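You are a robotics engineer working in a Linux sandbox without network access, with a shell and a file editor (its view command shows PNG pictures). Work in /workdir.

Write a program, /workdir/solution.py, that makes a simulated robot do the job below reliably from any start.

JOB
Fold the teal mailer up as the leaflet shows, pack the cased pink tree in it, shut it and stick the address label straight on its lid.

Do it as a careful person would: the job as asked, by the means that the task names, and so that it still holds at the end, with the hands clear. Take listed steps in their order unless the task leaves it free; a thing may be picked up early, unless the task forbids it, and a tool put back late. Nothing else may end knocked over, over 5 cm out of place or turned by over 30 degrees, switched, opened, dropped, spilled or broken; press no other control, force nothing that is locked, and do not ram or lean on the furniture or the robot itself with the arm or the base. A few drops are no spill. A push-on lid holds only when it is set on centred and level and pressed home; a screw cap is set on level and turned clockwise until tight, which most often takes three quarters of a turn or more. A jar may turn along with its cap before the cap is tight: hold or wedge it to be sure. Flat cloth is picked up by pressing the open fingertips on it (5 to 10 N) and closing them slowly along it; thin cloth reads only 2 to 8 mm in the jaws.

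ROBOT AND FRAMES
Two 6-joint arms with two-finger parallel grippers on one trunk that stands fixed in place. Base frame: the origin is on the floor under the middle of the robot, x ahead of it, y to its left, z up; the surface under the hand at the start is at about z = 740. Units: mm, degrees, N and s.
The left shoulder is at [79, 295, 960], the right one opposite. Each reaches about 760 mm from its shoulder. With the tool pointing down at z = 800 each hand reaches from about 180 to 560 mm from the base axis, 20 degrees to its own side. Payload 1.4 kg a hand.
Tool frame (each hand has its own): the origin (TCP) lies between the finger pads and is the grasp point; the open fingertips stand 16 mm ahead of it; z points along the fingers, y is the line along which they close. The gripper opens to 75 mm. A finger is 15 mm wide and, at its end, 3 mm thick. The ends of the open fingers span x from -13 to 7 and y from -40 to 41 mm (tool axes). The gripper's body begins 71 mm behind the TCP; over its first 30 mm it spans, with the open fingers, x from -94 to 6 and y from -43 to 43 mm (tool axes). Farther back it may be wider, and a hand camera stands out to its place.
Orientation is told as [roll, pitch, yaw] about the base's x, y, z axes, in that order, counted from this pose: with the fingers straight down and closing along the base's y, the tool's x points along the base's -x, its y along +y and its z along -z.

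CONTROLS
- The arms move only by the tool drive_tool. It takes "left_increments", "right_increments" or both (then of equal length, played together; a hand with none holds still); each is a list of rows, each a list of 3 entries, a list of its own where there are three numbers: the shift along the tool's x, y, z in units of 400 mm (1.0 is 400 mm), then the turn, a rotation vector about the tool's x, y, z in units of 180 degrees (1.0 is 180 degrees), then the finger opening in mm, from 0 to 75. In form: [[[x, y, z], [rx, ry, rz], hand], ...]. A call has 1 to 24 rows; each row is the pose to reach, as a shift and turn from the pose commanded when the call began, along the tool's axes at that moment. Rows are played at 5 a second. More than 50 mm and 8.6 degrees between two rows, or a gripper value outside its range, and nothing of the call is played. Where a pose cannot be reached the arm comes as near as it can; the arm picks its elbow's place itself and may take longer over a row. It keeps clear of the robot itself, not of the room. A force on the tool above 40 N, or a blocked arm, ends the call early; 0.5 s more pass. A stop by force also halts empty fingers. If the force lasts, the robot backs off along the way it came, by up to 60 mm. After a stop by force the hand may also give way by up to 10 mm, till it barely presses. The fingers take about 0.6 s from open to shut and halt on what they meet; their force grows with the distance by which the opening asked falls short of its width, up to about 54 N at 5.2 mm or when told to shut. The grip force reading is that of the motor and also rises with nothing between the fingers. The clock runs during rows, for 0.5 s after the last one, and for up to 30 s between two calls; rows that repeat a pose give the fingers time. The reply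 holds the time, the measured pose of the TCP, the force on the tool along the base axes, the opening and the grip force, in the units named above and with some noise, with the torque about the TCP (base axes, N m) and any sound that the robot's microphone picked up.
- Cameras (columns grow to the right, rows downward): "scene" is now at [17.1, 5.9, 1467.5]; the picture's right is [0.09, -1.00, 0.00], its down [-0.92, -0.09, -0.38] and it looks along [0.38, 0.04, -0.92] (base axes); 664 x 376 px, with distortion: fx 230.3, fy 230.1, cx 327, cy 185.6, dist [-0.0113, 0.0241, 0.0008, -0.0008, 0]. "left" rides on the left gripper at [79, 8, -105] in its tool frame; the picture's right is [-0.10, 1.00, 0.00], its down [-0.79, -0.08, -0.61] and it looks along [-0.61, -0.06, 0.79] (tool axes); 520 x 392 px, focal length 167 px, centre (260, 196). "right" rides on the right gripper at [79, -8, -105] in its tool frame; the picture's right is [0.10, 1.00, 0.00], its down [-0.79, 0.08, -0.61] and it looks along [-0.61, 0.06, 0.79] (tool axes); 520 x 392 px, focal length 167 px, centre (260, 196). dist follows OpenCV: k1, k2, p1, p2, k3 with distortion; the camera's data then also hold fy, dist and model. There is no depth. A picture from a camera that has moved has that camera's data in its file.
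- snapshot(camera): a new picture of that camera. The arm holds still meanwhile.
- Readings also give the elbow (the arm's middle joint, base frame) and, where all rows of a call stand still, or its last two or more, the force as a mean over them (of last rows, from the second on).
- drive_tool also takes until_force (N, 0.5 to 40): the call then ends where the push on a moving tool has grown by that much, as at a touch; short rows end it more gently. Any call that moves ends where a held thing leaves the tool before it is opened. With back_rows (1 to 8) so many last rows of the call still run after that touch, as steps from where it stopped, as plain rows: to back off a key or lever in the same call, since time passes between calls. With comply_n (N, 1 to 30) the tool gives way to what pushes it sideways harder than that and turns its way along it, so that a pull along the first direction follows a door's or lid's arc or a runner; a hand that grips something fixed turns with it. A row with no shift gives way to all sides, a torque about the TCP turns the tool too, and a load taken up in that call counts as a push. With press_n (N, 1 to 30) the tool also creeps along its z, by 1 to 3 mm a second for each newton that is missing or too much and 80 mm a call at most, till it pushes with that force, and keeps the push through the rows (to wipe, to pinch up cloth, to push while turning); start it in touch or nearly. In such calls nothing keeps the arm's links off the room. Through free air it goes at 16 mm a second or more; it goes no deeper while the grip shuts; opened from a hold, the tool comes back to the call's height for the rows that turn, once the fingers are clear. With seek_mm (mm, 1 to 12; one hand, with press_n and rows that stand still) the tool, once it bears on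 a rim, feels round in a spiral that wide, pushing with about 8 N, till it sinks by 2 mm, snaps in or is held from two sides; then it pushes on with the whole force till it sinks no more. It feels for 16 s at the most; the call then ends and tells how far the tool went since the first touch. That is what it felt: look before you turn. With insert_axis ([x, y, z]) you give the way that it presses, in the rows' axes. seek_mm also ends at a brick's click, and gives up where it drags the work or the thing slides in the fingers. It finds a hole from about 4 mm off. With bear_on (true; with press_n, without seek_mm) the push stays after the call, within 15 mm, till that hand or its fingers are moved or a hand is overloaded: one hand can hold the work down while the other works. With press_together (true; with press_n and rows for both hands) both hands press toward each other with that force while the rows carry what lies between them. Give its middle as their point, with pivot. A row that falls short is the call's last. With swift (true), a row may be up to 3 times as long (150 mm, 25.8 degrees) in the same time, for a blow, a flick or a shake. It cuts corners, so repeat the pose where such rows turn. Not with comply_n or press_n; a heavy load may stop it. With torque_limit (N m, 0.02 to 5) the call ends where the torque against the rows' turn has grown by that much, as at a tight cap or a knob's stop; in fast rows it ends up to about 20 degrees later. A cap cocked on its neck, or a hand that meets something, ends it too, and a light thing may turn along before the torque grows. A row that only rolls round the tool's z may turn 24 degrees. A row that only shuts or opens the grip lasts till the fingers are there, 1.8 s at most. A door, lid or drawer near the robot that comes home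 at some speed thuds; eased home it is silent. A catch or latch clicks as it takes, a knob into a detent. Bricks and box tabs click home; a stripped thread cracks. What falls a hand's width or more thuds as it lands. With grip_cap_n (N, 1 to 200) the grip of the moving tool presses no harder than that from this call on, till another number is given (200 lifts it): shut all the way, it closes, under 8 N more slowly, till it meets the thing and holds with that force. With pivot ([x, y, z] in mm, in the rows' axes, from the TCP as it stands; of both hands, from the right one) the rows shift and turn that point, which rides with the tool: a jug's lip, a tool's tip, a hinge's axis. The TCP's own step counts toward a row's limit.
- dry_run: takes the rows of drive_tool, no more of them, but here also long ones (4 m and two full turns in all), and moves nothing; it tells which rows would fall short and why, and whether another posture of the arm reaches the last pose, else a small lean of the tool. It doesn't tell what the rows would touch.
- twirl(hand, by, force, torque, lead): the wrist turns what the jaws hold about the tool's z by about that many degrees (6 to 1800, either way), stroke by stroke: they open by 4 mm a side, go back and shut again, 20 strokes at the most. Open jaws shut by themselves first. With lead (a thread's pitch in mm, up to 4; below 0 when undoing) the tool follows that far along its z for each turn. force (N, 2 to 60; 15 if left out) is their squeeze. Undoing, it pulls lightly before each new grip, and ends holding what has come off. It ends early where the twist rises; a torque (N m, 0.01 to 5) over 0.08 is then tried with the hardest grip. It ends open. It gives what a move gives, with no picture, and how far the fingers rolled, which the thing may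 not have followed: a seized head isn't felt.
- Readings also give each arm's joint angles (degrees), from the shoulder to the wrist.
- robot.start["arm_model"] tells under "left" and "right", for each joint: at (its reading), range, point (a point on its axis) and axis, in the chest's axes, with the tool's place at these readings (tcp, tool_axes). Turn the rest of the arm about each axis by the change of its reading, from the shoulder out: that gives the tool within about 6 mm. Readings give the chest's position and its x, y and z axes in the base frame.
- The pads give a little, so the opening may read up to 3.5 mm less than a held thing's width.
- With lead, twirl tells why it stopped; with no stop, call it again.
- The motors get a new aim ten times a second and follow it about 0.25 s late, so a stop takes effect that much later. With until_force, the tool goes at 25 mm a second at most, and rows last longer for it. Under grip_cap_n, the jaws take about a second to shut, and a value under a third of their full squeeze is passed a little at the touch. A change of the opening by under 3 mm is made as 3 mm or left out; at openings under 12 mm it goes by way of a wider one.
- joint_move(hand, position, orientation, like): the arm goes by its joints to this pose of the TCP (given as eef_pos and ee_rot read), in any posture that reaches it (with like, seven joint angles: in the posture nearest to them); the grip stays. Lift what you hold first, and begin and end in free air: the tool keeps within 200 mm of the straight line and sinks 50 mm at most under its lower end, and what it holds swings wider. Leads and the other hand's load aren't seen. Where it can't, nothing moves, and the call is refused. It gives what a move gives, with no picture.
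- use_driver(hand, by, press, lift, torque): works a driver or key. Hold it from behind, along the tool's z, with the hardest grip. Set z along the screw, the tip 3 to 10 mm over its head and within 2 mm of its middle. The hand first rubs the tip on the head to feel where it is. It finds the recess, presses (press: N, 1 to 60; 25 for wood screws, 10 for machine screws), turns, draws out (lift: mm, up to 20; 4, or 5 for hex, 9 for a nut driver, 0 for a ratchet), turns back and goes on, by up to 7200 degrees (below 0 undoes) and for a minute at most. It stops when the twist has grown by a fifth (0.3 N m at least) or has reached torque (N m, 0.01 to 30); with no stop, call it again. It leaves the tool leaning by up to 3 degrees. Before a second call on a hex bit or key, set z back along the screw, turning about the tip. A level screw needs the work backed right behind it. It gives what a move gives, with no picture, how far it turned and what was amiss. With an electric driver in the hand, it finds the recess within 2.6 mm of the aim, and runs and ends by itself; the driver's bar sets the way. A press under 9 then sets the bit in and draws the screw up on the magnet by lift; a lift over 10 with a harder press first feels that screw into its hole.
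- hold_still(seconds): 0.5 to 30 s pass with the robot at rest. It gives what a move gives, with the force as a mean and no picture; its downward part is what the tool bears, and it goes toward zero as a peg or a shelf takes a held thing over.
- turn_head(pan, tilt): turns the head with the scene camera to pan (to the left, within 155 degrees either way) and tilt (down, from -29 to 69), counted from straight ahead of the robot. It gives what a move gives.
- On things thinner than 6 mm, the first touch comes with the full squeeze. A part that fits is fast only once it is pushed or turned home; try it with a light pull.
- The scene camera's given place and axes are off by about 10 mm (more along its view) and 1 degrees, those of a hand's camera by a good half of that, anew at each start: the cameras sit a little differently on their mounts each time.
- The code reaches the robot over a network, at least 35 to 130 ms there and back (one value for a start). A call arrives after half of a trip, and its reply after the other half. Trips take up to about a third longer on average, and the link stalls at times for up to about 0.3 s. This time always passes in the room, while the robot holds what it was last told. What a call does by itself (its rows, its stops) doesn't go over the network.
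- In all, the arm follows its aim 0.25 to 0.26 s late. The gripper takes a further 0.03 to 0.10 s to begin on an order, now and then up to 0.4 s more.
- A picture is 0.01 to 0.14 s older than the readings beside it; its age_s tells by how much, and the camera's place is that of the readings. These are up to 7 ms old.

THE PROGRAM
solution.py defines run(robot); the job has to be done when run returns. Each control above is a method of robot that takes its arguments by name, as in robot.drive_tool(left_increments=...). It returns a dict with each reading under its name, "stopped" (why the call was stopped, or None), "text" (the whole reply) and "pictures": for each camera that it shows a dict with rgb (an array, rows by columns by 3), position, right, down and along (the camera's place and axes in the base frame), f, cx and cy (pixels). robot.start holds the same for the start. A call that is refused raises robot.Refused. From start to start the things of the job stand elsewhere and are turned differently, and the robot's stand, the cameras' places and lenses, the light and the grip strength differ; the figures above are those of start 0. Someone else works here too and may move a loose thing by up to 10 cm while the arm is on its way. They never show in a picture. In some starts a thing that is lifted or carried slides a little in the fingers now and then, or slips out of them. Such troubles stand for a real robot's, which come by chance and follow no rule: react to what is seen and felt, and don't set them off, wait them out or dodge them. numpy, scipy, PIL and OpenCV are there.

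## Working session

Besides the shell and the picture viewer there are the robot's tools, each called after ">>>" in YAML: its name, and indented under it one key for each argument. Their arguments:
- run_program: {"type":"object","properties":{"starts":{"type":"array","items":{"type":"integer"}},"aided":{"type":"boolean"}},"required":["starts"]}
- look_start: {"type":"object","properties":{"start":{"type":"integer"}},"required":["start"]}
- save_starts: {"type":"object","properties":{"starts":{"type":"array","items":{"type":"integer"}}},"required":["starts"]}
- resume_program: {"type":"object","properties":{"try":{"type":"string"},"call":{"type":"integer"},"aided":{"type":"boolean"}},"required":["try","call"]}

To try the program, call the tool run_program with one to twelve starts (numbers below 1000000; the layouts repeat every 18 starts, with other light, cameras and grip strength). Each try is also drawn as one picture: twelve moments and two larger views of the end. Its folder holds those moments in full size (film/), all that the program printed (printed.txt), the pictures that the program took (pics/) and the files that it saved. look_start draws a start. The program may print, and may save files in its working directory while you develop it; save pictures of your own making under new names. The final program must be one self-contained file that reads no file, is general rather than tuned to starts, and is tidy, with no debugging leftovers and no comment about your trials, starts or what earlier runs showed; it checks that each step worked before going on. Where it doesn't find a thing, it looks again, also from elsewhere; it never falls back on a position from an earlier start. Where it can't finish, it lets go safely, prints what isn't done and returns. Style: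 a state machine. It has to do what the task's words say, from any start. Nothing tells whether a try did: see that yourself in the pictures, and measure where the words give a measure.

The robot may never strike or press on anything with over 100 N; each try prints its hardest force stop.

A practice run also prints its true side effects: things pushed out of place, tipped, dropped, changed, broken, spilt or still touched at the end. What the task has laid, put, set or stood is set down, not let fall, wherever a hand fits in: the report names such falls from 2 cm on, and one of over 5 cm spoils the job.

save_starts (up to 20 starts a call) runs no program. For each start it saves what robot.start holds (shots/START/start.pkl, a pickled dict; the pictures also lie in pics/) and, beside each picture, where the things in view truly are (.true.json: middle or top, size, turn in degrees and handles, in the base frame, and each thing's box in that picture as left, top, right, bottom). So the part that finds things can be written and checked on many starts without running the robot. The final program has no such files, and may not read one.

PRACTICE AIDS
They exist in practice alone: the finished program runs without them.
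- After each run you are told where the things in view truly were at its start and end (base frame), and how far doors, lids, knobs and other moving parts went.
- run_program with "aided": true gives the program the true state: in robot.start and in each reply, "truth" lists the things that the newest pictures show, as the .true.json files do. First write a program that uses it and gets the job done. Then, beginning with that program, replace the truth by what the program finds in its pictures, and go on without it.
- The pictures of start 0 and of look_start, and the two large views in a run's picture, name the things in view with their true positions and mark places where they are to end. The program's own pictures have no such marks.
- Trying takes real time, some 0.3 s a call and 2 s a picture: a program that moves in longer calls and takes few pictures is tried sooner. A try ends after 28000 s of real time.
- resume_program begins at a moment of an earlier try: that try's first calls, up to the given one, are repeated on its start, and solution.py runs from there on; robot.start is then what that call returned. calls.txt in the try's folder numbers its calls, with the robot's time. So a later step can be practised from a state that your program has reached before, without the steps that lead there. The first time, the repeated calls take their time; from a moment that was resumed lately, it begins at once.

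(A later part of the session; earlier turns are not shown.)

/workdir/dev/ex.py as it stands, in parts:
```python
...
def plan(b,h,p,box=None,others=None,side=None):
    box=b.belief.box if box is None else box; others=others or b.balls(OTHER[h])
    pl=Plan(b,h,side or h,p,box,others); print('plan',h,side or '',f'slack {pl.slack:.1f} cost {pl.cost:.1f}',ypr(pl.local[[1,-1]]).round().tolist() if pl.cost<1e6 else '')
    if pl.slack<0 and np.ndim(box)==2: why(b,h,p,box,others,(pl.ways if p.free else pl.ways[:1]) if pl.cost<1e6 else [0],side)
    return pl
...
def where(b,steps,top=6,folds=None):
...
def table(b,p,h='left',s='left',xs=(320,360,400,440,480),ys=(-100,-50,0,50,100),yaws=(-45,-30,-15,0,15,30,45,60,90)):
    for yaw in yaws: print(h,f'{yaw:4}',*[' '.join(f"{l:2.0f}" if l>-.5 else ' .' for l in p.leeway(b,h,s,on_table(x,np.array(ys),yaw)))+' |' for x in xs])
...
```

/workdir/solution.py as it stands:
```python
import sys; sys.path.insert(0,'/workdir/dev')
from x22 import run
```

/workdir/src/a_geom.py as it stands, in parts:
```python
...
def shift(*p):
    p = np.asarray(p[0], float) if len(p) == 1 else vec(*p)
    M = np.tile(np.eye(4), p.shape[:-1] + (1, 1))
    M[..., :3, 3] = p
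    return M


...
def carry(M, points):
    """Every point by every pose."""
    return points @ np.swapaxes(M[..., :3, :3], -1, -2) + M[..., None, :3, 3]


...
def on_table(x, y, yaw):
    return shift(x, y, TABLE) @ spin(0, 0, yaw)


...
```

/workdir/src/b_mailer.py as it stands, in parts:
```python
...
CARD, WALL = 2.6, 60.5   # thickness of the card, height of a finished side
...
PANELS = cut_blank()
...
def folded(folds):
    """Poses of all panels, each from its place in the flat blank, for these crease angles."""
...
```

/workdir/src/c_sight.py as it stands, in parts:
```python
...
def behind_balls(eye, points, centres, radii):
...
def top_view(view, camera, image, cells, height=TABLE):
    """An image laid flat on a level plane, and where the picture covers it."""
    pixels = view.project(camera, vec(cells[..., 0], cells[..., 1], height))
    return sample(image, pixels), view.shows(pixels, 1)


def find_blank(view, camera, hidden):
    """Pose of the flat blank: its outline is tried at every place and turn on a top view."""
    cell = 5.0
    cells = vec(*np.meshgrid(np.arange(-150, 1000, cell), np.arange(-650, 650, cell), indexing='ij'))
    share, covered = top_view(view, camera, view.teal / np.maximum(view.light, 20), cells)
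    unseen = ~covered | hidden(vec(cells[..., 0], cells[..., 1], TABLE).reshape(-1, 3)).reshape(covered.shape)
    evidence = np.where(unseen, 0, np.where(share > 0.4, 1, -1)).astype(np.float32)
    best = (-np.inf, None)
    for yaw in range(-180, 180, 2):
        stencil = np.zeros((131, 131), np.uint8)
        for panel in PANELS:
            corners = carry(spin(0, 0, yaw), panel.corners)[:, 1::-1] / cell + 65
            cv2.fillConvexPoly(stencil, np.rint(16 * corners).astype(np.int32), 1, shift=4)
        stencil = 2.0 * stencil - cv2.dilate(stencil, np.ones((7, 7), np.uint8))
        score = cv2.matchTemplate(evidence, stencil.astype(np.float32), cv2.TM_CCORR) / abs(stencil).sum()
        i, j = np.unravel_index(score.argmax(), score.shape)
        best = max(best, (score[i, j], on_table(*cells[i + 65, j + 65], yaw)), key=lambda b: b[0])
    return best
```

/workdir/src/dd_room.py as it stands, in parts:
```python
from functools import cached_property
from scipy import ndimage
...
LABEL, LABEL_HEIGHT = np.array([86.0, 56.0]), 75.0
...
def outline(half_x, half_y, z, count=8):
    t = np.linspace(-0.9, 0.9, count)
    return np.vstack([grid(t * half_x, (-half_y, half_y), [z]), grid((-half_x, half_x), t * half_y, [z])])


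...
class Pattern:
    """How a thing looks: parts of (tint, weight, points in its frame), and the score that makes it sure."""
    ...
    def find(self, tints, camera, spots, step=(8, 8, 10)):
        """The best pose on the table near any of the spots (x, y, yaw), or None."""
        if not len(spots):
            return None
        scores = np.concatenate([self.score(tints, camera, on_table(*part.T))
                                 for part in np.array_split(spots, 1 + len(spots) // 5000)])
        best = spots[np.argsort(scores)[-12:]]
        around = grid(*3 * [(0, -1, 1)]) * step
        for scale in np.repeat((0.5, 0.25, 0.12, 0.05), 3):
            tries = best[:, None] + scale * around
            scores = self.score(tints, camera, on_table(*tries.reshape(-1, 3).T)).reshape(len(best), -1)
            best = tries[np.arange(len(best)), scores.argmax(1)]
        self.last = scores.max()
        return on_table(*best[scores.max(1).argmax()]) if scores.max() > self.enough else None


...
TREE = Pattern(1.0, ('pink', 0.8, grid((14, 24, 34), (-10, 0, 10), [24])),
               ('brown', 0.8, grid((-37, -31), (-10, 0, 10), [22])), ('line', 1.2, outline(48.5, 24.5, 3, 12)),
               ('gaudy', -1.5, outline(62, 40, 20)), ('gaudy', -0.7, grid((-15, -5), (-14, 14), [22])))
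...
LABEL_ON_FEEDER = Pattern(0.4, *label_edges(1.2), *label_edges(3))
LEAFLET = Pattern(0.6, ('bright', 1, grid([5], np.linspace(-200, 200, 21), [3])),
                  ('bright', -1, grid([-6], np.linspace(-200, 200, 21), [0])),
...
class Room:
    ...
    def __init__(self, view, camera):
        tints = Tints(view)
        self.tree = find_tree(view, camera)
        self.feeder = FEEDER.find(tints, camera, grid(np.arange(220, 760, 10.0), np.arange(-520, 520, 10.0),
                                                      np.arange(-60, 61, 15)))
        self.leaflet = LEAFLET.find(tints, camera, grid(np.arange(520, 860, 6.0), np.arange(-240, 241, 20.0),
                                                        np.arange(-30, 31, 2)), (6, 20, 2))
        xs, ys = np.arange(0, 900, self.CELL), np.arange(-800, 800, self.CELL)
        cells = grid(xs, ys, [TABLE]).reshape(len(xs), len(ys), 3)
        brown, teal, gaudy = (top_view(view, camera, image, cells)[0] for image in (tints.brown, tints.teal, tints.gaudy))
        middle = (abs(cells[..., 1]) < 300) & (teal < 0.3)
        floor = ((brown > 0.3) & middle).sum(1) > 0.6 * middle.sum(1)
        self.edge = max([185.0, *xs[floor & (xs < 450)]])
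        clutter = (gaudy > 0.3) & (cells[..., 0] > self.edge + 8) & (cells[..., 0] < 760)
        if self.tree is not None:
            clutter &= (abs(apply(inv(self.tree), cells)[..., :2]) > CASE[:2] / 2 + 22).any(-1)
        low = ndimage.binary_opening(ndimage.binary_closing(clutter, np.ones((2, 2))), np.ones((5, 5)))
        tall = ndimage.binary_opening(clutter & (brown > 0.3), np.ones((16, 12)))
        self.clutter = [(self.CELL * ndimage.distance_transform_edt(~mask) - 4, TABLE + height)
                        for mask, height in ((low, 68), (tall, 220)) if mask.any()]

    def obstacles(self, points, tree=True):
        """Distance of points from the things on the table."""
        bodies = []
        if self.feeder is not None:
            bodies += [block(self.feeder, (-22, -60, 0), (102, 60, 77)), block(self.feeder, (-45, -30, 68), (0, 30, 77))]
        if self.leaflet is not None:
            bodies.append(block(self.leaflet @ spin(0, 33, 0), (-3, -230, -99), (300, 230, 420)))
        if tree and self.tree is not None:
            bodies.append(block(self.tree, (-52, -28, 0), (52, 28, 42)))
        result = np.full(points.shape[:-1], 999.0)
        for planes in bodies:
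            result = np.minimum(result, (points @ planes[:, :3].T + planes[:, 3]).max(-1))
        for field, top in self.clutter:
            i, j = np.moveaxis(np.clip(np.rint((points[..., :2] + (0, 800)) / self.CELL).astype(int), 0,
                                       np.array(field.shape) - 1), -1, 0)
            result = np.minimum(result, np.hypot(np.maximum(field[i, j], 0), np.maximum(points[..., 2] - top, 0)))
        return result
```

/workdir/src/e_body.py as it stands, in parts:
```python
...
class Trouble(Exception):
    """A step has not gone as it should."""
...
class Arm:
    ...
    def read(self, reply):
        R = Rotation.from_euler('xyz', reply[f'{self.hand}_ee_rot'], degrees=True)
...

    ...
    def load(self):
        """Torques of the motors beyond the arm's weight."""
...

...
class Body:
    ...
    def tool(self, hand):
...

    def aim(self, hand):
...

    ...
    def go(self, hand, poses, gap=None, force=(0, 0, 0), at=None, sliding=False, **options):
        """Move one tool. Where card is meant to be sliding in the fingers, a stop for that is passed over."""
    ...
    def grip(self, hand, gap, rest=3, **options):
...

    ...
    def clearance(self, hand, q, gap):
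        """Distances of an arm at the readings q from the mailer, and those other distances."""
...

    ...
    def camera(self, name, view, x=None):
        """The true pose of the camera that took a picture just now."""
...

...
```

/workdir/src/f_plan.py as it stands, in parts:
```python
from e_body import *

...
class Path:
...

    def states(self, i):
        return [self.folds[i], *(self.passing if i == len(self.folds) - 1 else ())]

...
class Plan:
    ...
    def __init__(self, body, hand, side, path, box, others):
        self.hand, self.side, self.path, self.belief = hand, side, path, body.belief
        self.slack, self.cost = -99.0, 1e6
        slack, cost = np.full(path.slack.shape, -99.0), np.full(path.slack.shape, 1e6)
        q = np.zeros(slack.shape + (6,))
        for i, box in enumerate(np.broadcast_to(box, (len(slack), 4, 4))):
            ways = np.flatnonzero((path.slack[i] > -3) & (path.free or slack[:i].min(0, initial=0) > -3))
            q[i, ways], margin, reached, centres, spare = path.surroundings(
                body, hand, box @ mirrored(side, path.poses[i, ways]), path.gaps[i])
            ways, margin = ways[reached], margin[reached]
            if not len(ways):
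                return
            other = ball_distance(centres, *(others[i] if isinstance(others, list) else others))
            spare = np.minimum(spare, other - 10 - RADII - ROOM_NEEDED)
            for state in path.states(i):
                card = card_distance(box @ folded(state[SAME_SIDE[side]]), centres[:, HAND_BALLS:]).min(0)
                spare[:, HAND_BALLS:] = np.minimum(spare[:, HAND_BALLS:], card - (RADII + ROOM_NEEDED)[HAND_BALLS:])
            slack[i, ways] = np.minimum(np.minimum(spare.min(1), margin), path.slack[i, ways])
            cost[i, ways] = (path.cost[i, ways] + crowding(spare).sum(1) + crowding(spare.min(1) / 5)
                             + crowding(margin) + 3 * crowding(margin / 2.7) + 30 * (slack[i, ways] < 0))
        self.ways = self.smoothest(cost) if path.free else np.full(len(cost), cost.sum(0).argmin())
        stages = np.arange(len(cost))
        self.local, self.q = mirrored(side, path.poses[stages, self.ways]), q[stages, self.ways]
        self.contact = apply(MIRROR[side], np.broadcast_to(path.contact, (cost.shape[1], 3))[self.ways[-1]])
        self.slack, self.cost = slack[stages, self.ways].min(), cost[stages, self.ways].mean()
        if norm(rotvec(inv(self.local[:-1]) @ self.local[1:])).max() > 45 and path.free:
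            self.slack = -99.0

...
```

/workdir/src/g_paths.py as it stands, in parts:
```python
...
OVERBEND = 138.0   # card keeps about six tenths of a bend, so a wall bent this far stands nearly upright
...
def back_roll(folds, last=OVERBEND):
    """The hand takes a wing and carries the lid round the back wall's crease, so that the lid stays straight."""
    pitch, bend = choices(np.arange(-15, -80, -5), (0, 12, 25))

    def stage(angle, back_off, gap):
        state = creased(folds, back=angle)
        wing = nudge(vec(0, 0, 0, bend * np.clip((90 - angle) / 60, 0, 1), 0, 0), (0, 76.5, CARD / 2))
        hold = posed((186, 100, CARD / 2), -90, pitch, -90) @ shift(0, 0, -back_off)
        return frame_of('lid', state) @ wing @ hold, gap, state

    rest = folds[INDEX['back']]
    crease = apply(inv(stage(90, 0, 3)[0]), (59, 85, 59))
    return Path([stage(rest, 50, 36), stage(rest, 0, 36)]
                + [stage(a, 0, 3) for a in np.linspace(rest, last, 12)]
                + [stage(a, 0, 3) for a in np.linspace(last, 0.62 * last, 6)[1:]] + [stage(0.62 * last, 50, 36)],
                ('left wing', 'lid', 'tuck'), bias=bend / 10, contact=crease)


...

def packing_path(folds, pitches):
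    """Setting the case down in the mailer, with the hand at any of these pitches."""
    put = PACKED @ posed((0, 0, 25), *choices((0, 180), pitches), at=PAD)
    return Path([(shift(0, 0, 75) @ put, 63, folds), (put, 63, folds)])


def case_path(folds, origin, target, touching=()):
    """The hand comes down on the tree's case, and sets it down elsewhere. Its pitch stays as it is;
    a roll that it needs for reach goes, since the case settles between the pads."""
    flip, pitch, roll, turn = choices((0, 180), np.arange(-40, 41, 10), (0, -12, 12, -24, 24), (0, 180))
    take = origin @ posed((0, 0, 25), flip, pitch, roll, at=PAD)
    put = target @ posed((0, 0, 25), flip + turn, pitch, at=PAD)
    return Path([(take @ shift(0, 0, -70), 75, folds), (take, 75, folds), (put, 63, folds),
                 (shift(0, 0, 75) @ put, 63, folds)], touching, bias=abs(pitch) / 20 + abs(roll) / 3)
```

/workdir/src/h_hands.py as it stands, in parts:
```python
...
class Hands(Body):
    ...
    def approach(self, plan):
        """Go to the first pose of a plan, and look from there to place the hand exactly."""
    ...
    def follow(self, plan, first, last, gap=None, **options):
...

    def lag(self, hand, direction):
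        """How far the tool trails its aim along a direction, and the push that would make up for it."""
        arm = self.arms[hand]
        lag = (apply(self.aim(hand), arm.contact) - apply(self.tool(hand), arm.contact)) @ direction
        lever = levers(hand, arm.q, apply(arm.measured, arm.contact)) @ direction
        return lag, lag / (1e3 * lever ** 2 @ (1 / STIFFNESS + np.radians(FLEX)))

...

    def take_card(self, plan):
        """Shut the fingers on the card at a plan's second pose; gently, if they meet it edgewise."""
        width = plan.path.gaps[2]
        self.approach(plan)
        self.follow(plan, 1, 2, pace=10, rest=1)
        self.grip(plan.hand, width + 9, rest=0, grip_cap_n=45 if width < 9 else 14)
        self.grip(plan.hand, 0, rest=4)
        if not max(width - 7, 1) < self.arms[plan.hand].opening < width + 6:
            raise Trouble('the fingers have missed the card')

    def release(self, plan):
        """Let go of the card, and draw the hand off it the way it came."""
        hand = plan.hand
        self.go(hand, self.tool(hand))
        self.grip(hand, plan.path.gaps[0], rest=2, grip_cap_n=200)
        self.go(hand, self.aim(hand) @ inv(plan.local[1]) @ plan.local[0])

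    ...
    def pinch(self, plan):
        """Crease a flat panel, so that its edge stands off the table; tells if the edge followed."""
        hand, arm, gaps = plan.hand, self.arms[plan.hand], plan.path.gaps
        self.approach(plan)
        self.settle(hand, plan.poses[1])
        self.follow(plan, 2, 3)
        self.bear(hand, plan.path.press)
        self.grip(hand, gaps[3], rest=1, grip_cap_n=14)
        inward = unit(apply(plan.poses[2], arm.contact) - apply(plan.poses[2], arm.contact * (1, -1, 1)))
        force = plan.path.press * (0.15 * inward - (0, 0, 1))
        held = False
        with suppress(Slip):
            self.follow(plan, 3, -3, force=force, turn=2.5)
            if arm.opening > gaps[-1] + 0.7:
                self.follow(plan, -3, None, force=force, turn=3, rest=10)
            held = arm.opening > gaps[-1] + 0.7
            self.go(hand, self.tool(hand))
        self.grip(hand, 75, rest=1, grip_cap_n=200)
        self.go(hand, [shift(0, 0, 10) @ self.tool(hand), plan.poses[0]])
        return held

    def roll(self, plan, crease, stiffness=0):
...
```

```bash
cd /workdir/dev && for f in x7 x8 x10 x11 x13 x14 x22 x23 x24; do echo "#### $f"; cat $f.py; done; ls; ls ../runs | tail -5
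```

```text
#### x7
from ex import *
def run(robot):
    b=old(robot,'047',212); VERB[0]=0; B=b.belief; h='left'
    print(spot(b.room.tree),spot(b.room.feeder),spot(b.room.leaflet),b.room.edge)
    for P in b.lay_bys()[::5]:
        print('try',spot(P))
        if b.case_plan(P): break
    b.move_case(P); b.park('left'); snap(b); print(b.robot.truth.get('cased pink tree')); mark(b,'parked')
    VERB[0]=2
    for last in (138,125,110,95,80):
        p=back_roll(b.folds(h),last)
        if Plan(b,h,h,p,B.box,NOBODY).slack>=0: break
    print('last',last)
    pl,ho=holder(b,h,p)
    b.hold(ho); b.roll(pl,lever=58); b.let_go(ho.hand)
    after(b,'left right',4,back=(rest_angle(last),8),lid=(3,5),left_wing=(5,8)); mark(b,'back')
#### x8
from ex import *
def run(robot):
    b=old(robot,'050',277); VERB[0]=0; B=b.belief
    steer(b,(380,-60,20))
    pl=best(b,opts(b,lambda f:back_roll(f,140)))
    ho=holder2(b,pl); b.hold(ho); b.roll(pl,'back',3.4); b.let_go(ho.hand)
    after(b,'left right',3,back=(80,8),lid=(3,5),left_wing=(5,8)); mark(b,'back')
    steer(b,(380,60,0)); mark(b,'steered'); VERB[0]=2
    for w in ('back','front'):
        pl=best(b,opts(b,lambda f:ear_poke(f,w),['left'])); ho=holder2(b,pl)
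        b.hold(ho); b.poke(pl,f'left {w} ear',1.8); b.let_go(ho.hand)
        after(b,'left right',2,**{f'left_{w}_ear':(80,10)}); mark(b,w)
#### x10
from ex import *
def run(robot):
    b=old(robot,'025',39); VERB[0]=0; B=b.belief; ONLY[:]='Louter Ltop Linner Router Rtop Rinner'.split()
    for h in ('left','right','left'):
        pl=best(b,opts(b,side_pinch,[h],None,[h])); print(b.pinch(pl)); b.snapshot(h); tr(b)
        B.expect_fold(f'{h} top',18,8); B.expect_fold(f'{h} inner',5,8); B.expect_box(None,2,1); b.look(h); b.park(h); b.look('scene'); print(B.folds)
#### x11
from ex import *
LOCK=lambda s:{f'{s}_outer':(90,1),f'{s}_top':(80,2),f'{s}_inner':(100,2),'front':(85,2),'back':(85,2),f'{s}_front_ear':(90,1),f'{s}_back_ear':(90,1)}
def side(b,s):
    B=b.belief; S=s[0].upper(); ONLY[:]=f'front back {S}fear {S}bear {S}outer {S}top {S}inner'.split(); CAMS[:]=['scene']
    pl,ho=both(b,opts(b,top_roll,[s],None,[s]),firm=True); b.hold(ho); b.roll_top(pl)
    B.expect_fold(f'{s} outer',26,6); B.expect_fold(f'{s} top',57,5); B.expect_fold(f'{s} inner',14,5); b.look(s); b.look('scene'); tr(b); mark(b,'rolled')
    pl=plan(b,s,side_close(b.folds(s))); VERB[0]=2; CAMS[:]=['scene']
    ok=b.close_side(pl); print(ok); VERB[0]=0; b.park(s); b.leave(ho); after(b,'left right',2,**LOCK(s)); mark(b,s); return ok or mock(b)
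def run(robot):
    b=old(robot,'069',612); VERB[0]=0; B=b.belief; ONLY[:]='front back Lfear Lbear Rfear Rbear'.split()
    for w in ():
        B.expect_fold(w,79,2)
        pl,ho=both(b,opts(b,lambda f:wall_poke(f,w,97,70)))
        b.hold(ho); b.poke(pl,w,3); b.leave(ho)
        after(b,'left right',2,**{w:(85,3)})
    mark(b,'nudged')
    steer(b,(380,-25,-8))
    if side(b,"left"): steer(b,(400,10,8)); side(b,"right")
#### x13
from ex import *
def pin(b):
    B=b.belief; B.locked=np.zeros(len(PANELS),bool); B.lock_fold('bottom',0,.01); B.lock_fold('back',85.5,2); B.lock_fold('front',89,2)
    for s in SIDE:
        for n,a in (('outer',89.6),('top',80),('inner',100),('front ear',89.5),('back ear',89.5)): B.lock_fold(f'{s} {n}',a)
def run(robot):
    b=old(robot,'072',831); VERB[0]=0; B=b.belief; pin(b); ONLY[:]='front back lid tuck Lwing Rwing'.split()
    b.look('scene')
    b.arrange(O(b,lambda f:packing_path(f,(-30,)),sides=['left'],same=True))
    T=B.box@PACKED
    pl=b.case_plan(T); print(pl and (pl.hand,pl.slack,ypr(pl.local).round().tolist()))
    b.move_case(T); b.room.tree=None; after(b,'left',1); print(getattr(b.robot,'truth',{}).get('cased pink tree'),spot(B.box)); mark(b,'packed')
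    pl,ho=b.arrange(O(b,tuck_poke,[wing_hold],same=True)); mark(b,'arranged')
    b.hold(ho); mark(b,'held'); VERB[0]=2
    b.poke(pl,'tuck',3); VERB[0]=0; B.expect_fold('tuck',100,10); b.park(pl.hand); b.leave(ho); after(b,'left right',3); mark(b,'tuck')
#### x14
from x13 import *
def run(robot):
    b=old(robot,'073',897); VERB[0]=0; B=b.belief; ONLY[:]='lid tuck Lwing Rwing'.split()
    pl,ho=b.arrange(O(b,tuck_poke,[wing_hold],same=True,sides=['left']))
    b.hold(ho); mark(b,'held'); VERB[0]=2
    b.poke(pl,'tuck',6); VERB[0]=0; B.expect_fold('tuck',100,10); b.park(pl.hand); b.leave(ho); after(b,'left right',3); mark(b,'tuck')
#### x22
from x13 import *
from k_label import *
import ex
def lab(b,t,cams=('scene',)):
    for c in cams: b.snapshot(c)
    if not mock(b): l=b.robot.truth['address label']; print(b.robot.n,t,l['centre'],l['yaw'],l['tilt'],l['foot_top_z'],b.robot.truth['teal mailer lid']['centre'],b.robot.truth['teal mailer lid']['now'])
def shut(robot):
    b=old(robot,'092',1065,Labeller); B=b.belief; B.lock_fold('lid',90.5,1); B.lock_fold('back',90.5,1); B.lock_fold('tuck',89,1); [B.lock_fold(s+' wing',89) for s in SIDE]; B.expect_box(None,3,2)
    return b
def run(robot):
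    b=shut(robot); B=b.belief; VERB[0]=1; ONLY[:]=['lid']; b.review(); F=b.see_label('right'); b.room.feeder=b.room.feeder if mock(b) else F; pl=b.label_plan(); b.take_label(pl); lab(b,'taken',('right',)); mark(b,'taken'); h=pl.hand; print(h,pl.slack,ypr(pl.local[[1,5]]).round().tolist())
    Labeller.lag=lambda s,h,d: lab(s,f'tip {apply(inv(B.box@STUCK)@s.tool(h),TIP)} gap {s.arms[h].opening}',(h,))
    b.lay_label(pl); lab(b,'laid'); mark(b,'laid')
    pl,_=b.cast(O(b,dab_path,sides=['left'])(),B.box,-2); print(pl.hand,ypr(pl.local[1]))
    b.dab(pl); b.go(pl.hand,shift(0,0,50)@b.aim(pl.hand)); lab(b,'dabbed',(pl.hand,)); b.park(pl.hand); lab(b,'end'); mark(b,'end')
#### x23
from x13 import *
from k_label import *
import ex
def wings(b,s,F=None): return O(b,wing_poke,[tuck_hold],same=True,sides=[s],folds=F)
def run(robot):
    b=old(robot,'091',987,Labeller); VERB[0]=0; B=b.belief; ONLY[:]='back lid tuck Lwing Rwing'.split()
    for s in ['right']:
        pl,ho=b.arrange(wings(b,s)); ex.CAMS[:]=[s]
        b.hold(ho)
        b.poke(pl,ho,'left wing',3); VERB[0]=0; B.expect_fold(f'{s} wing',88,5); B.expect_fold('lid',2,3); f=b.look(s,guesses=[{f'{s} wing':a} for a in (8,25,45)]); print(B.fold(f'{s} wing'),f.share,f.support(f'{s} wing'))
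        b.park(pl.hand); b.leave(ho); B.expect_box(None,3,2); b.park(ho.hand); f=b.look('scene'); tr(b,'wing'); print(spot(B.box),B.folds[1:5],B.fold(f'{s} wing'),f.support(f'{s} wing')); mark(b,s)
    pl,ho=b.arrange(O(b,lid_close,same=True)); mark(b,'arranged'); VERB[0]=2; ex.CAMS[:]=['scene']
    b.close_lid(pl); VERB[0]=0; B.lock_fold('lid',90,2); b.park(pl.hand); snap(b,'end'); mark(b,'shut'); b.wait(60); snap(b,'later')
#### x24
from x13 import *
from k_label import *
import ex
def run(robot):
    b=old(robot,'089',1043,Labeller); VERB[0]=0; B=b.belief; ONLY[:]='back lid tuck Lwing Rwing'.split()
    pl,ho=b.arrange(O(b,lid_close,same=True)); mark(b,'arranged'); VERB[0]=2; ex.CAMS[:]=['scene']
    b.close_lid(pl); VERB[0]=0; B.lock_fold('lid',90,2); b.park(pl.hand); snap(b,'end'); mark(b,'shut'); b.wait(60); snap(b,'later')
__pycache__
crop.py
ex.py
exp_calib.py
h.py
kin.py
lib0.py
m.sh
model.py
mont.py
see.py
show.sh
t1.py
t10.py
t11.py
t12.py
t13.py
t14.py
t15.py
t16.py
t17.py
t18.py
t19.py
t2.py
t20.py
t21.py
t22.py
t23.py
t24.py
t25.py
t26.py
t27.py
t28.py
t29.py
t3.py
t30.py
t31.py
t32.py
t33.py
t34.py
t35.py
t36.py
t37.py
t38.py
t39.py
t4.py
t40.py
t41.py
t5.py
t6.py
t7.py
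t8.py
t9.py
top.py
vis0.py
wire.py
x1.py
x10.py
x11.py
x12.py
x13.py
x14.py
x15.py
x16.py
x17.py
x18.py
x19.py
x2.py
x20.py
x21.py
x22.py
x23.py
x24.py
x3.py
x4.py
x5.py
x6.py
x7.py
x8.py
x9.py
089_start8
090_start8
091_start8
092_start8
093_start8
```

```bash
cd /workdir/dev && for f in x9 x12 x5 x4; do echo "#### $f"; cat $f.py; done; cat ../runs/093_start8/printed.txt | tail -20 | cut -c1-200; python3 -c "
import pickle
s=pickle.load(open('/workdir/shots/8/start.pkl','rb')); print(s.keys())"; ls /workdir/shots /workdir/runs/093_start8
```

```text
#### x9
from ex import *
def run(robot):
    b=old(robot,'058',571); VERB[0]=0; B=b.belief; CAMS[:]=['scene','right']; ONLY[:]='front back Lfear Lbear Louter Ltop Linner'.split(); h='left'; o='right'; D=np.array([0,0,-1.])
    for w in ('front','back'):
        pl=plan(b,h,wall_poke(b.folds(h),w)); b.approach(pl); VERB[0]=2
        b.strive(h,pl.poses[1:],0,[0,2],4); b.wait(20); b.go(h,pl.poses[0]); b.lag(h,D); VERB[0]=0; B.expect_fold(w,81,3)
    mark(b,'nudged')
    pl=plan(b,h,side_close(b.folds(h))); gaps=pl.path.gaps; inw=-B.box[:3,1]
    b.approach(pl); b.follow(pl,1,3,pace=10); VERB[0]=2
    a=pl.path.folds[:,INDEX['left outer']]; T=sind(a)[:,None]*inw-cosd(a)[:,None]*D
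    b.arms[h].contact=finger_corner(1,75)
    b.strive(h,pl.poses[3:7],75,1.8,4,T[3:7]); b.grip(h,75,rest=0,grip_cap_n=25)
    b.follow(pl,7,10,force=1.5*inw,pace=8,turn=4,rest=2); b.lag(h,D); mark(b,'over')
    extra=0
    for i,f in zip(range(10,len(gaps)),(1,2,2,1.5,1,1)):
        for k in range(4):
            b.follow(pl,i,i+1,gap=gaps[i-1] if k==0 and i>11 else gaps[i],force=.8*inw+(f+extra)*D,pace=8,turn=4,rest=2); lag,miss=b.lag(h,D); extra=np.clip(extra+.8*miss,-f,8)
            if lag<3 and (k or i<=11): break
    mark(b,'closed')
    b.grip(h,0,rest=8); b.lag(h,D); b.wait(5); b.lag(h,D)
    mark(b,'end')
#### x12
from x11 import *
def run(robot):
    b=old(robot,'071',780); B=b.belief; s='right'; S='R'; ONLY[:]=f'front back {S}fear {S}bear {S}outer {S}top {S}inner'.split()
    pl=plan(b,s,side_close(b.folds(s))); VERB[0]=2
    ok=b.close_side(pl); print(ok); VERB[0]=0; b.park(s); b.release('left'); after(b,'left right',2,**LOCK(s)); mark(b,s)
#### x5
from ex import *
def box(b):
    b.snapshot('scene'); m=b.robot.truth['teal mailer']; return np.r_[m['centre'][:2],m['yaw']+90]
def run(robot):
    b=upgrade(load(robot,'031',78),Hands); VERB[0]=0; B=b.belief; h='left'; off=spot(B.box)-box(b)
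    for y0,N,d,pace,o in ((0,7,-1,10,(0,0,0)),(0,7,1,10,(0,-25,-15)),(115,7,-1,10,(-30,-30,-10)),(115,7,1,2,(-30,-30,-10)),(115,15,-1,10,(0,0,0)),(0,15,1,10,(0,-25,0))):
        S=box(b); B.expect_box(on_table(*(S+off))); at=HEEL if o[1]<0 else TIP
        P=lambda y,z=0:B.box@posed((0,y0+y,CARD+z),*o,at)
        b.travel(h,P(0,15),0); b.go(h,P(0),at=at); b.bear(h,N); t0=apply(b.tool(h),at); out=[]
        for y in (25,50):
            b.go(h,P(d*y),force=pressing(N)+(0,.45*N*d,0),pace=pace,rest=1); out+=['tip',(apply(b.tool(h),at)-t0)[:2],'box',box(b)-S]
        b.let_go(h); print(y0,N,d,pace,o,*out,'end',box(b)-S)
#### x4
from ex import *
def run(robot):
    b=upgrade(load(robot,'047',212),Hands); VERB[0]=2; B=b.belief; h='left'
    for k in range(2):
        for last in (138,125,110,95,80):
            p=back_roll(b.folds(h),last)
            if Plan(b,h,h,p,B.box,NOBODY).slack>=0: break
        print('last',last)
        pl,ho=holder(b,h,p)
        b.hold(ho); b.roll(pl,lever=58); b.let_go(ho.hand)
        after(b,'left right',4,back=(rest_angle(last),8),lid=(3,5),left_wing=(5,8)); mark(b,'back')
1079 taken [537.0, -286.0, 869.0] -73.0 31 [847.0, 891.0] [354.0, -14.0, 797.0] 91.0
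## mark 1079 taken t=1829 real=20
right 4.509157979132738 [[96.0, 15.0, -65.0], [90.0, 15.0, -45.0]]
   fit 1081 right 0.89 116
1081  | lid 91
1088 tip [-25.9   0.8   8.4] gap 0.4 [363.0, -28.0, 808.0] -79.0 2 [798.0, 819.0] [354.0, -14.0, 797.0] 91.0
   fit 1091 left 0.84 107
1091  | lid 91
1095 tip [-26.1   3.4   8. ] gap 0.4 [363.0, -28.0, 808.0] -79.0 2 [798.0, 819.0] [354.0, -14.0, 797.0] 91.0
1097 tip [-29.5   1.    2.4] gap 12.4 [360.0, -28.0, 803.0] -79.0 2 [798.0, 808.0] [354.0, -14.0, 797.0] 91.0
1099 tip [-53.5   1.    2.8] gap 12.2 [359.0, -29.0, 800.0] -79.0 2 [798.0, 801.0] [354.0, -14.0, 797.0] 91.0
1101 tip [-75.8  -1.6  20.1] gap 12.4 [359.0, -29.0, 800.0] -79.0 2 [798.0, 801.0] [354.0, -14.0, 797.0] 91.0
1105 laid [359.0, -29.0, 800.0] -79.0 2 [798.0, 801.0] [354.0, -14.0, 797.0] 91.0
## mark 1105 laid t=1872 real=88
right [-0.  0.  0.]
   fit 1108 right 0.84 115
1108  | lid 91
1127 dabbed [359.0, -29.0, 799.0] -79.0 2 [797.0, 801.0] [354.0, -14.0, 797.0] 91.0
1129 end [359.0, -29.0, 799.0] -79.0 2 [797.0, 801.0] [354.0, -14.0, 797.0] 91.0
## mark 1129 end t=1908 real=116
dict_keys(['stopped', 'text', 'time_s', 'left_eef_pos', 'left_ee_rot', 'left_ft_force', 'left_wrist_torque', 'left_finger_gap', 'left_grasp_force', 'left_joint angles', 'left_elbow', 'right_eef_pos', 'right_ee_rot', 'right_ft_force', 'right_wrist_torque', 'right_finger_gap', 'right_grasp_force', 'right_joint angles', 'right_elbow', 'chest position', 'chest axes', 'head pan, tilt', 'pictures', 'arm_model'])
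/workdir/runs/093_start8:
calls.txt
ck1079.pkl
ck1105.pkl
ck1129.pkl
film
film.png
fit1066.pkl
fit1066_scene.jpg
fit1081.pkl
fit1081_right.jpg
fit1091.pkl
fit1091_left.jpg
fit1108.pkl
fit1108_right.jpg
pics
printed.txt
solution.py

/workdir/shots:
0
1
10
11
12
13
14
15
16
17
2
3
4
5
6
7
8
9
```

```bash
cd /workdir/runs; for r in 047 050 051 066 067 068 069 070; do echo "### $r $(grep -h 'import run' ${r}_*/solution.py)"; grep -v -E "fit|lag" ${r}_*/printed.txt | cut -c1-170 | head -14; done; grep -l weight ../dev/x*.py; grep -n "wall_poke" ../dev/x*.py | cut -c1-220
```

```text
### 047 from x4 import run
plan left  slack -0.5 cost 1.7 [[-90.0, -5.0, 3.0], [-90.0, -5.0, -47.0]]
  way 5 18:J4=84
  STOP 151 stopped in row 3 (left hand): the held thing left the tool; the commanded pose is now the measured one
held True
155  | front ?/22 Linner ?/22 Rinner 17/16 | box [406.0, -64.0, 742.0] 24 tilt 0 est [403.8 -71.7  23.9]
plan left  slack 2.3 cost 0.6 [[-90.0, -17.0, 3.0], [-90.0, -17.0, -47.0]]
  STOP 171 stopped in row 3 (left hand): the held thing left the tool; the commanded pose is now the measured one
held True
175  | front ?/40 Linner ?/21 Rinner 17/15 | box [404.0, -65.0, 742.0] 24 tilt 0 est [401.8 -72.7  24.1]
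## mark 175 front lifted t=284 real=64
plan left  slack 19.8 cost 0.1 [[-90.0, -35.0, 15.0], [-90.0, -35.0, 4.0]]
192  | front ?/82 Linner ?/21 Rinner 18/15 | box [408.0, -71.0, 742.0] 24 tilt 0 est [406.6 -78.8  24.1]
## mark 192 front up t=326 real=115
plan left  slack 2.1 cost 1.1 [[-86.0, -1.0, -2.0], [-86.0, -1.0, 47.0]]
### 050 from x7 import run
[578.6 184.2 142.5] [ 561.  -287.    17.9] [727.    2.4   2.6] 268.0
try [658. 370.   0.]
try [658. 370.  15.]
try [643. 340.   0.]
230  | front ?/77 back ?/12 Linner ?/22 Rinner 18/16 | box [407.0, -72.0, 742.0] 23 tilt 0 est [405.1 -78.2  23.4]
{'name': 'cased pink tree', 'centre': [641.0, 347.0, 760.0], 'size': [100.0, 52.0, 41.0], 'yaw': 179.0, 'tilt': 0, 'foot_top_z': [740.0, 781.0]}
## mark 230 parked t=395 real=36
last 125
plan left  slack 5.7 cost 1.6 [[-44.0, -25.0, -73.0], [-87.0, -69.0, -13.0]]
plan right  slack 3.0 cost 1.6 [[-15.0, -30.0, 40.0], [-15.0, -30.0, 40.0]]
232  | front 80/77 back 12/12 Linner ?/22 Rinner 18/15 | box [407.0, -72.0, 742.0] 23 tilt 0 est [405.1 -78.2  23.4]
239  | front 80/77 back 12/12 Lbear 8/0 Linner ?/22 Rinner 18/15 | box [407.0, -72.0, 742.0] 23 tilt 0 est [405.  -78.2  23.3]
277  | front ?/77 back ?/69 Linner ?/22 Rinner 18/15 | box [404.0, -72.0, 742.0] 25 tilt 0 est [402.3 -79.   24.7]
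277  | front ?/77 back ?/69 Linner ?/22 Rinner 18/15 | box [404.0, -72.0, 742.0] 25 tilt 0 est [402.3 -79.   24.7]
### 051 from x8 import run
plan left  slack 26.6 cost 0.1 [[-90.0, -10.0, 13.0], [-90.0, -10.0, 13.0]]
plan right  slack 33.2 cost 0.0 [[90.0, -10.0, -13.0], [90.0, -10.0, -13.0]]
295  | front ?/77 back ?/68 Linner ?/22 Rinner 18/15 | box [380.0, -54.0, 741.0] 20 tilt 0 est [378.9 -59.9  20. ]
best left left [13, -99, -99, -99] 0.1 [[-90.0, -40.0, -23.0], [-90.0, -40.0, -5.0]]
plan right  slack 3.8 cost 1.0 [[-15.0, -30.0, 40.0], [-15.0, -30.0, 40.0]]
332  | front ?/77 back ?/80 Linner ?/23 Rinner 18/18 | box [379.0, -54.0, 742.0] 20 tilt 0 est [378.  -60.5  20.3]
## mark 332 back t=560 real=135
plan left  slack 32.9 cost 0.1 [[-90.0, -10.0, 13.0], [-90.0, -10.0, 13.0]]
plan right  slack 33.1 cost 0.0 [[90.0, -10.0, -13.0], [90.0, -10.0, -13.0]]
353  | front ?/77 back ?/79 Linner 21/23 Rinner ?/18 | box [379.0, 65.0, 741.0] 0 tilt 0 est [379.1  58.    0. ]
## mark 353 steered t=590 real=177
best left left [0, -99] 1.9 [[-0.0, 10.0, -50.0], [0.0, -30.0, -50.0]]
plan right  slack 4.2 cost 0.4 [[75.0, -40.0, -10.0], [75.0, -40.0, -10.0]]
356  | front 76/77 back 74/79 Linner ?/23 Rinner 18/18 | box [379.0, 65.0, 741.0] 0 tilt 0 est [379.1  58.    0. ]
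### 066 from x12 import run
plan left  slack 14.8 cost 0.1 [[-0.0, -30.0, -42.0], [-0.0, -30.0, 0.0]]
563  | front 77 Lfear 89 Lbear 83 Louter 25 Ltop 53 Linner 16 0
  STOP 599 stopped in row 3 (left hand): the held thing left the tool; the commanded pose is now the measured one
Traceback (most recent call last):
  File "/workdir/dev/x12.py", line 5, in run
    print(b.close_side(pl)); VERB[0]=0; b.let_go('right')
          ~~~~~~~~~~~~^^^^
  File "/workdir/src/h_hands.py", line 207, in close_side
    self.follow(plan, i, i + 1, gap, force=0.8 * inward + (push + extra) * down, pace=8, turn=4, rest=2)
    ~~~~~~~~~~~^^^^^^^^^^^^^^^^^^^^^^^^^^^^^^^^^^^^^^^^^^^^^^^^^^^^^^^^^^^^^^^^^^^^^^^^^^^^^^^^^^^^^^^^^
### 067 from x11 import run
BEST right right [1, -99, -99, 3, -3, -99, -99, -2] 1.9 [[-30.0, 40.0, 50.0], [-15.0, 20.0, 50.0]]
holder left 3.7 0.8 [  4.7 132.1   7.3] [-45. -40. -30.] 5.3s
460  | front 85 back 87 lid 0 Lfear -1 Lbear -13 Rfear -1 Rbear -12 0
## mark 460 back t=808 real=116
BEST right right [0, 1, 1, 1, 1, 1, 1, 1] 1.8 [[120.0, 10.0, -30.0], [120.0, 0.0, -30.0]]
holder left 3.3 0.7 [  2.9 130.5   7.3] [-60. -40. -10.] 5.1s
494  | front 95 back 87 lid 0 Lfear -38 Lbear -13 Rfear -38 Rbear -12 0
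## mark 494 front t=896 real=238
### 068 from x11 import run
slacks [('l', 2), ('r', -99)]
 use left left [[15.0, 20.0, -40.0], [15.0, -30.0, -50.0]] hold [   4.7 -132.1    7.3] 7
491  | front 85 back 80 Lfear -1 Lbear 77 Rfear -1 Rbear -12 0
slacks [('l', 2), ('r', -99)]
 use left left [[105.0, 30.0, -20.0], [75.0, 30.0, -10.0]] hold [  21.1 -109.7    7.3] 4
522  | front 79 back 80 Lfear 81 Lbear 77 Rfear -1 Rbear -12 0
slacks [('l', 3), ('r', 0)]
 use right right [[-75.0, 20.0, 40.0], [-45.0, 20.0, 40.0]] hold [  2.9 130.5   7.3] 4
553  | front 80 back 80 Lfear 81 Lbear 77 Rfear 79 Rbear -12 0
slacks [('r', 2), ('l', -99)]
 use right right [[15.0, 0.0, 50.0], [-30.0, -0.0, 60.0]] hold [  2.9 130.5   7.3] 4
582  | front 80 back 79 Lfear 81 Lbear 77 Rfear 79 Rbear 78 0
## mark 582 ears t=1051 real=311
plan left  slack 34.5 cost 0.0 [[-90.0, -10.0, 7.0], [-90.0, -10.0, 7.0]]
### 069 from x11 import run
slacks [('r', 3), ('l', 0), ('l', -3), ('r', -99)]
  ho 34
 use right right [[-30.0, 40.0, 50.0], [-30.0, 40.0, 50.0]] hold [-64.4  30.   34.9] 34
612  | front 85 back 88 Lfear 81 Lbear 77 Rfear 79 Rbear 78 0
## mark 612 nudged t=1100 real=82
plan left  slack 24.1 cost 0.1 [[-90.0, -10.0, 5.0], [-90.0, -10.0, 0.0]]
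plan right  slack 27.8 cost 0.1 [[90.0, -10.0, -5.0], [90.0, -10.0, 0.0]]
631  | front 85 back 85 Lfear 81 Lbear 77 Rfear 79 Rbear 78 0
slacks [('l', 2)]
  ho 2
 use left left [[-0.0, -28.0, -58.0], [-0.0, -28.0, 2.0]] hold [-61.6 -55.   35.2] 2
Traceback (most recent call last):
### 070 from x11 import run
## mark 612 nudged t=1100 real=0
plan left  slack 20.6 cost 0.1 [[-90.0, -10.0, 5.0], [-90.0, -10.0, 0.0]]
plan right  slack 29.5 cost 0.1 [[90.0, -10.0, -5.0], [90.0, -10.0, 0.0]]
632  | front 85 back 86 Lfear 81 Lbear 77 Rfear 79 Rbear 78 0
slacks [('l', 1)]
  ho 1
 use left left [[-0.0, -28.0, -58.0], [-0.0, -28.0, 2.0]] hold [-62.  -26.   35.2] 1
Traceback (most recent call last):
  File "/workdir/dev/x11.py", line 18, in run
    if side(b,"left"): steer(b,(400,10,8)); side(b,"right")
../dev/x11.py:13:        pl,ho=both(b,opts(b,lambda f:wall_poke(f,w,97,70)))
../dev/x9.py:5:        pl=plan(b,h,wall_poke(b.folds(h),w)); b.approach(pl); VERB[0]=2
```

```bash
cd /workdir; ls runs/093_start8/pics | grep png | tr '\n' ' '; cat dev/mont.py; ls runs/073_start8/pics | grep png | head -20 | tr '\n' ' '; grep -n snapshot runs/093_start8/calls.txt | tail -16 | cut -c1-80
```

```text
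1148_scene.png 1149_scene.png 1152_right.png 1162_right.png 1164_right.png 1171_right.png 1174_left.png 1178_right.png 1180_right.png 1182_right.png 1184_right.png 1188_scene.png 1191_right.png 1210_right.png 1212_scene.png import sys,cv2,numpy as np,glob,os
# usage: mont.py out cols scale files...
def mont(out,cols,sc,files):
    ims=[]
    for f in files:
        im=cv2.imread(f) if isinstance(f,str) else f
        im=cv2.resize(im,None,fx=sc,fy=sc,interpolation=cv2.INTER_CUBIC if sc>1 else cv2.INTER_AREA)
        if isinstance(f,str): cv2.putText(im,os.path.basename(f)[:-4],(3,14),0,0.5,(0,255,255),1)
        ims.append(im)
    H=max(i.shape[0] for i in ims);W=max(i.shape[1] for i in ims)
    rows=(len(ims)+cols-1)//cols
    o=np.zeros((rows*H,cols*W,3),np.uint8)
    for k,i in enumerate(ims): o[k//cols*H:k//cols*H+i.shape[0],k%cols*W:k%cols*W+i.shape[1]]=i
    cv2.imwrite(out,o)
if __name__=='__main__': mont(sys.argv[1],int(sys.argv[2]),float(sys.argv[3]),sys.argv[4:])
1001_scene.png 1003_scene.png 1005_scene.png 1007_scene.png 1016_scene.png 904_scene.png 905_scene.png 907_left.png 923_scene.png 929_left.png 933_left.png 949_scene.png 952_left.png 970_scene.png 973_right.png 984_left.png 985_scene.png 989_scene.png 991_scene.png 993_scene.png 1060:1060 1785.2 s snapshot
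1065:1065 1803.7 s snapshot
1066:1066 1803.8 s snapshot
1069:1069 1808.5 s snapshot
1079:1079 1828.9 s snapshot
1081:1081 1831.8 s snapshot
1088:1088 1841.9 s snapshot
1091:1091 1849.1 s snapshot
1095:1095 1853.3 s snapshot
1097:1097 1854.7 s snapshot
1099:1099 1857.2 s snapshot
1101:1101 1859.5 s snapshot
1105:1105 1871.7 s snapshot
1108:1108 1877.5 s snapshot
1127:1127 1904.0 s snapshot
1129:1129 1907.6 s snapshot
```

```bash
cd /workdir; P=runs/093_start8/pics; python3 dev/mont.py w/a.png 3 0.8 $P/1152_right.png $P/1162_right.png $P/1164_right.png $P/1191_right.png $P/1212_scene.png runs/073_start8/pics/970_scene.png
```

```text
(no output)
```

View /workdir/w/a.png

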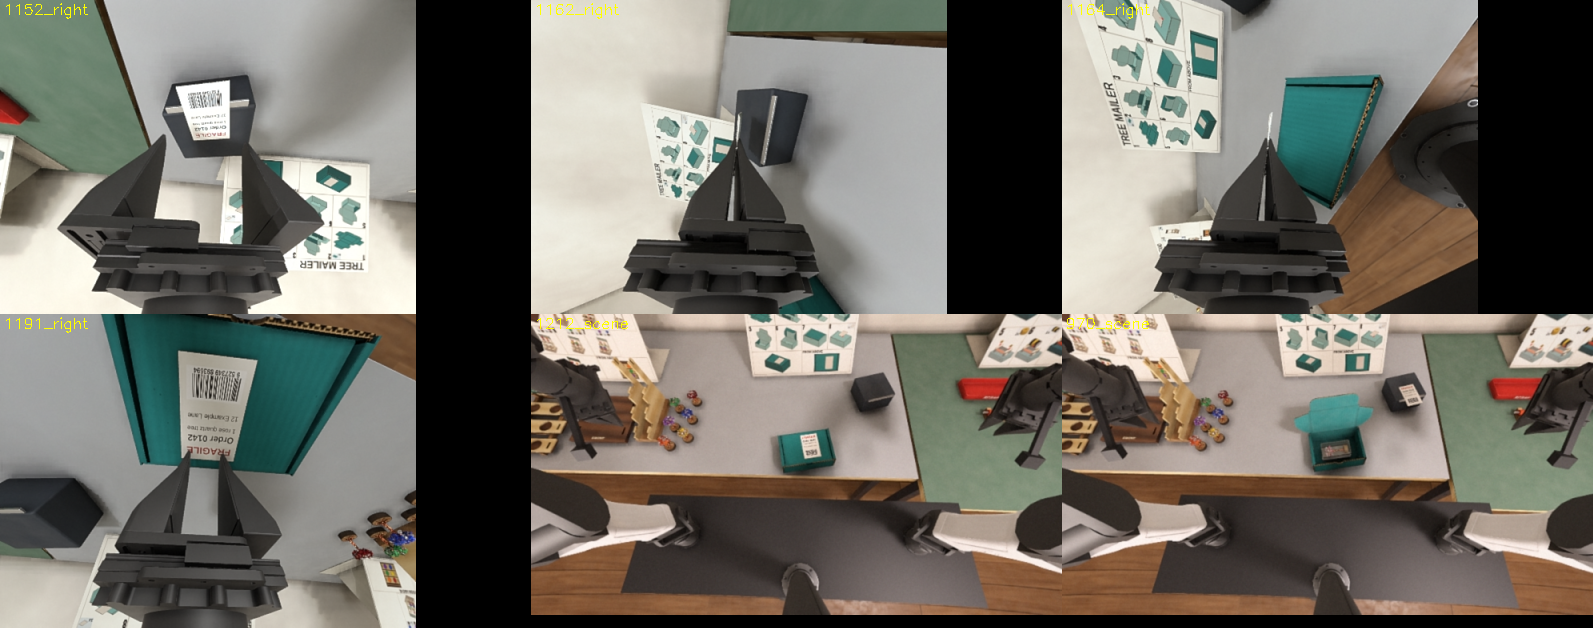

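```bash
cd /workdir && cp -r src w/src_before_job && python3 - <<'EOF'
import re
def sub(f,a,b,n=1):
    s=open('src/'+f).read(); assert a in s,(f,a); open('src/'+f,'w').write(s.replace(a,b) if n==0 else s.replace(a,b,n))
# --- finding the mailer in any state
s=open('src/c_sight.py').read(); i=s.index('def find_blank')
s=s[:i]+'''def find_mailer(view, camera, folds, balls):
    """Pose of the mailer: its outline, as the camera casts it on the table, is tried at every place and turn."""
    cell, half, eye = 5.0, 70, camera[:3, 3]
    cells = vec(*np.meshgrid(np.arange(-200, 1050, cell), np.arange(-700, 700, cell), indexing='ij'), TABLE)
    share, covered = top_view(view, camera, view.teal / np.maximum(view.light, 20), cells)
    unseen = ~covered | (cells[..., 0] < 185) | behind_balls(eye, cells.reshape(-1, 3), *balls).reshape(covered.shape)
    evidence = np.where(unseen, 0, np.where(share > 0.4, 1, -1)).astype(np.float32)
    frames, best = folded(folds), (-np.inf, np.array([380, 0, 0]))
    for turns in (np.arange(-180, 180, 4), np.arange(-8, 9, 2)):
        x, y, middle = best[1]
        for yaw in middle + turns:
            stencil = np.zeros(2 * [2 * half + 1], np.uint8)
            for panel, M in zip(PANELS, on_table(x, y, yaw) @ frames):
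                rays = carry(M, panel.corners) - eye
                corners = (eye + rays * (TABLE - eye[2]) / rays[:, 2:] - (x, y, 0))[:, 1::-1] / cell + half
                cv2.fillConvexPoly(stencil, np.rint(16 * corners).astype(np.int32), 1, shift=4)
            stencil = 2.0 * stencil - cv2.dilate(stencil, np.ones((7, 7), np.uint8))
            score = cv2.matchTemplate(evidence, stencil.astype(np.float32), cv2.TM_CCORR) / abs(stencil).sum()
            i, j = np.unravel_index(score.argmax(), score.shape)
            best = max(best, (score[i, j], np.r_[cells[i + half, j + half, :2], yaw]), key=lambda b: b[0])
    return on_table(*best[1])
'''
open('src/c_sight.py','w').write(s)
sub('dd_room.py',"        self.last = scores.max()\n","")
sub('dd_room.py',"from functools import cached_property","from contextlib import contextmanager\nfrom functools import cached_property")
sub('dd_room.py','''    def obstacles(self, points, tree=True):''','''    @contextmanager
    def without(self, name):
        """A thing that a hand goes for is no obstacle meanwhile."""
        pose = getattr(self, name)
        setattr(self, name, None)
        try:
            yield pose
        finally:
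            setattr(self, name, pose)

    def obstacles(self, points):''')
sub('dd_room.py',"if tree and self.tree is not None:","if self.tree is not None:")
sub('dd_room.py',"LEAFLET = Pattern(",'''TREE_IN_MAILER = Pattern(0.5, *TREE.parts[:2])
LABEL_ON_LID = Pattern(0.8, ('teal', -1, outline(*(LABEL / 2 - 3), WALL)), ('teal', 1, outline(*(LABEL / 2 + 3), WALL)))
LEAFLET = Pattern(''')
sub('f_plan.py',"from e_body import *","from copy import copy\nfrom e_body import *")
sub('f_plan.py','''    def states(self, i):''','''    def part(self, stages):
        part = copy(self)
        for name in ('poses', 'gaps', 'folds', 'slack', 'cost'):
            setattr(part, name, getattr(self, name)[stages].copy())
        return part

    def states(self, i):''')
sub('f_plan.py',"        self.slack, self.cost = -99.0, 1e6\n","        self.slack, self.cost, self.slacks = -99.0, 1e6, np.full(path.slack.shape[1], -99.0)\n")
sub('f_plan.py',"        self.slack, self.cost = slack[stages, self.ways].min(), cost[stages, self.ways].mean()\n","        self.slack, self.cost, self.slacks = slack[stages, self.ways].min(), cost[stages, self.ways].mean(), slack.min(0)\n")
s=open('src/g_paths.py').read(); i=s.index('def packing_path'); j=s.index('def case_path'); s=s[:i]+s[j:]
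s=s.replace("def case_path(folds, origin, target, touching=()):","def case_path(folds, origin, target):").replace("63, folds)], touching, bias=abs(pitch) / 20","63, folds)], bias=abs(pitch) / 20")
s=s.replace("('left wing', 'lid', 'tuck'), bias=bend / 10, contact=crease)","('left wing', 'lid', 'tuck'), bias=bend / 10 + (OVERBEND - last) / 4, contact=crease)")
open('src/g_paths.py','w').write(s)
# --- hands
s=open('src/h_hands.py').read()
s=re.sub(r"\n +self\.lag\(hand, [^\n]*\)(?=\n)","",s)
a=s.index('    def take_card'); b=s.index('    def release')
s=s[:a]+'''    def take_card(self, plan):
        """Shut the fingers on the card at a plan's second pose."""
        self.approach(plan)
        self.follow(plan, 1, 2, pace=10, rest=1)
        self.grip(plan.hand, 12, rest=0, grip_cap_n=45)
        self.grip(plan.hand, 0, rest=4)
        if not 1 < self.arms[plan.hand].opening < 9:
            raise Trouble('the fingers have missed the card')

'''+s[b:]
s=s.replace('''so that its edge stands off the table; tells if the edge followed."""''','''so that its edge stands off the table."""''').replace("        held = False\n","").replace("            held = arm.opening > gaps[-1] + 0.7\n","").replace("        return held\n","")
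s=s.replace('''    def lag(self''','''    def back_off(self, hand):
        """Whatever a hand was doing at the card, take its push off, open it and draw it back."""
        arm = self.arms[hand]
        if self.clearance(hand, arm.q, arm.opening)[:2].min() < 15:
            with suppress(Trouble):
                self.go(hand, self.tool(hand), sliding=True)
                self.grip(hand, arm.opening + 24 * (arm.opening > 1), rest=2, grip_cap_n=200)
                self.go(hand, self.aim(hand) @ shift(0, 0, -45), sliding=True, pace=10)

    def lag(self''',1)
open('src/h_hands.py','w').write(s)
EOF
grep -n "self.lag" src/*.py | cut -c1-120
```

```text
src/h_hands.py:110:                lag, missing = self.lag(hand, way)
src/h_hands.py:255:                lag, missing = self.lag(hand, down)
src/k_label.py:72:        self.lag(hand, pressing(1))
src/k_label.py:77:        self.lag(hand, pressing(1))
src/k_label.py:79:        self.lag(hand, pressing(1))
src/k_label.py:82:            self.lag(hand, pressing(1))
```

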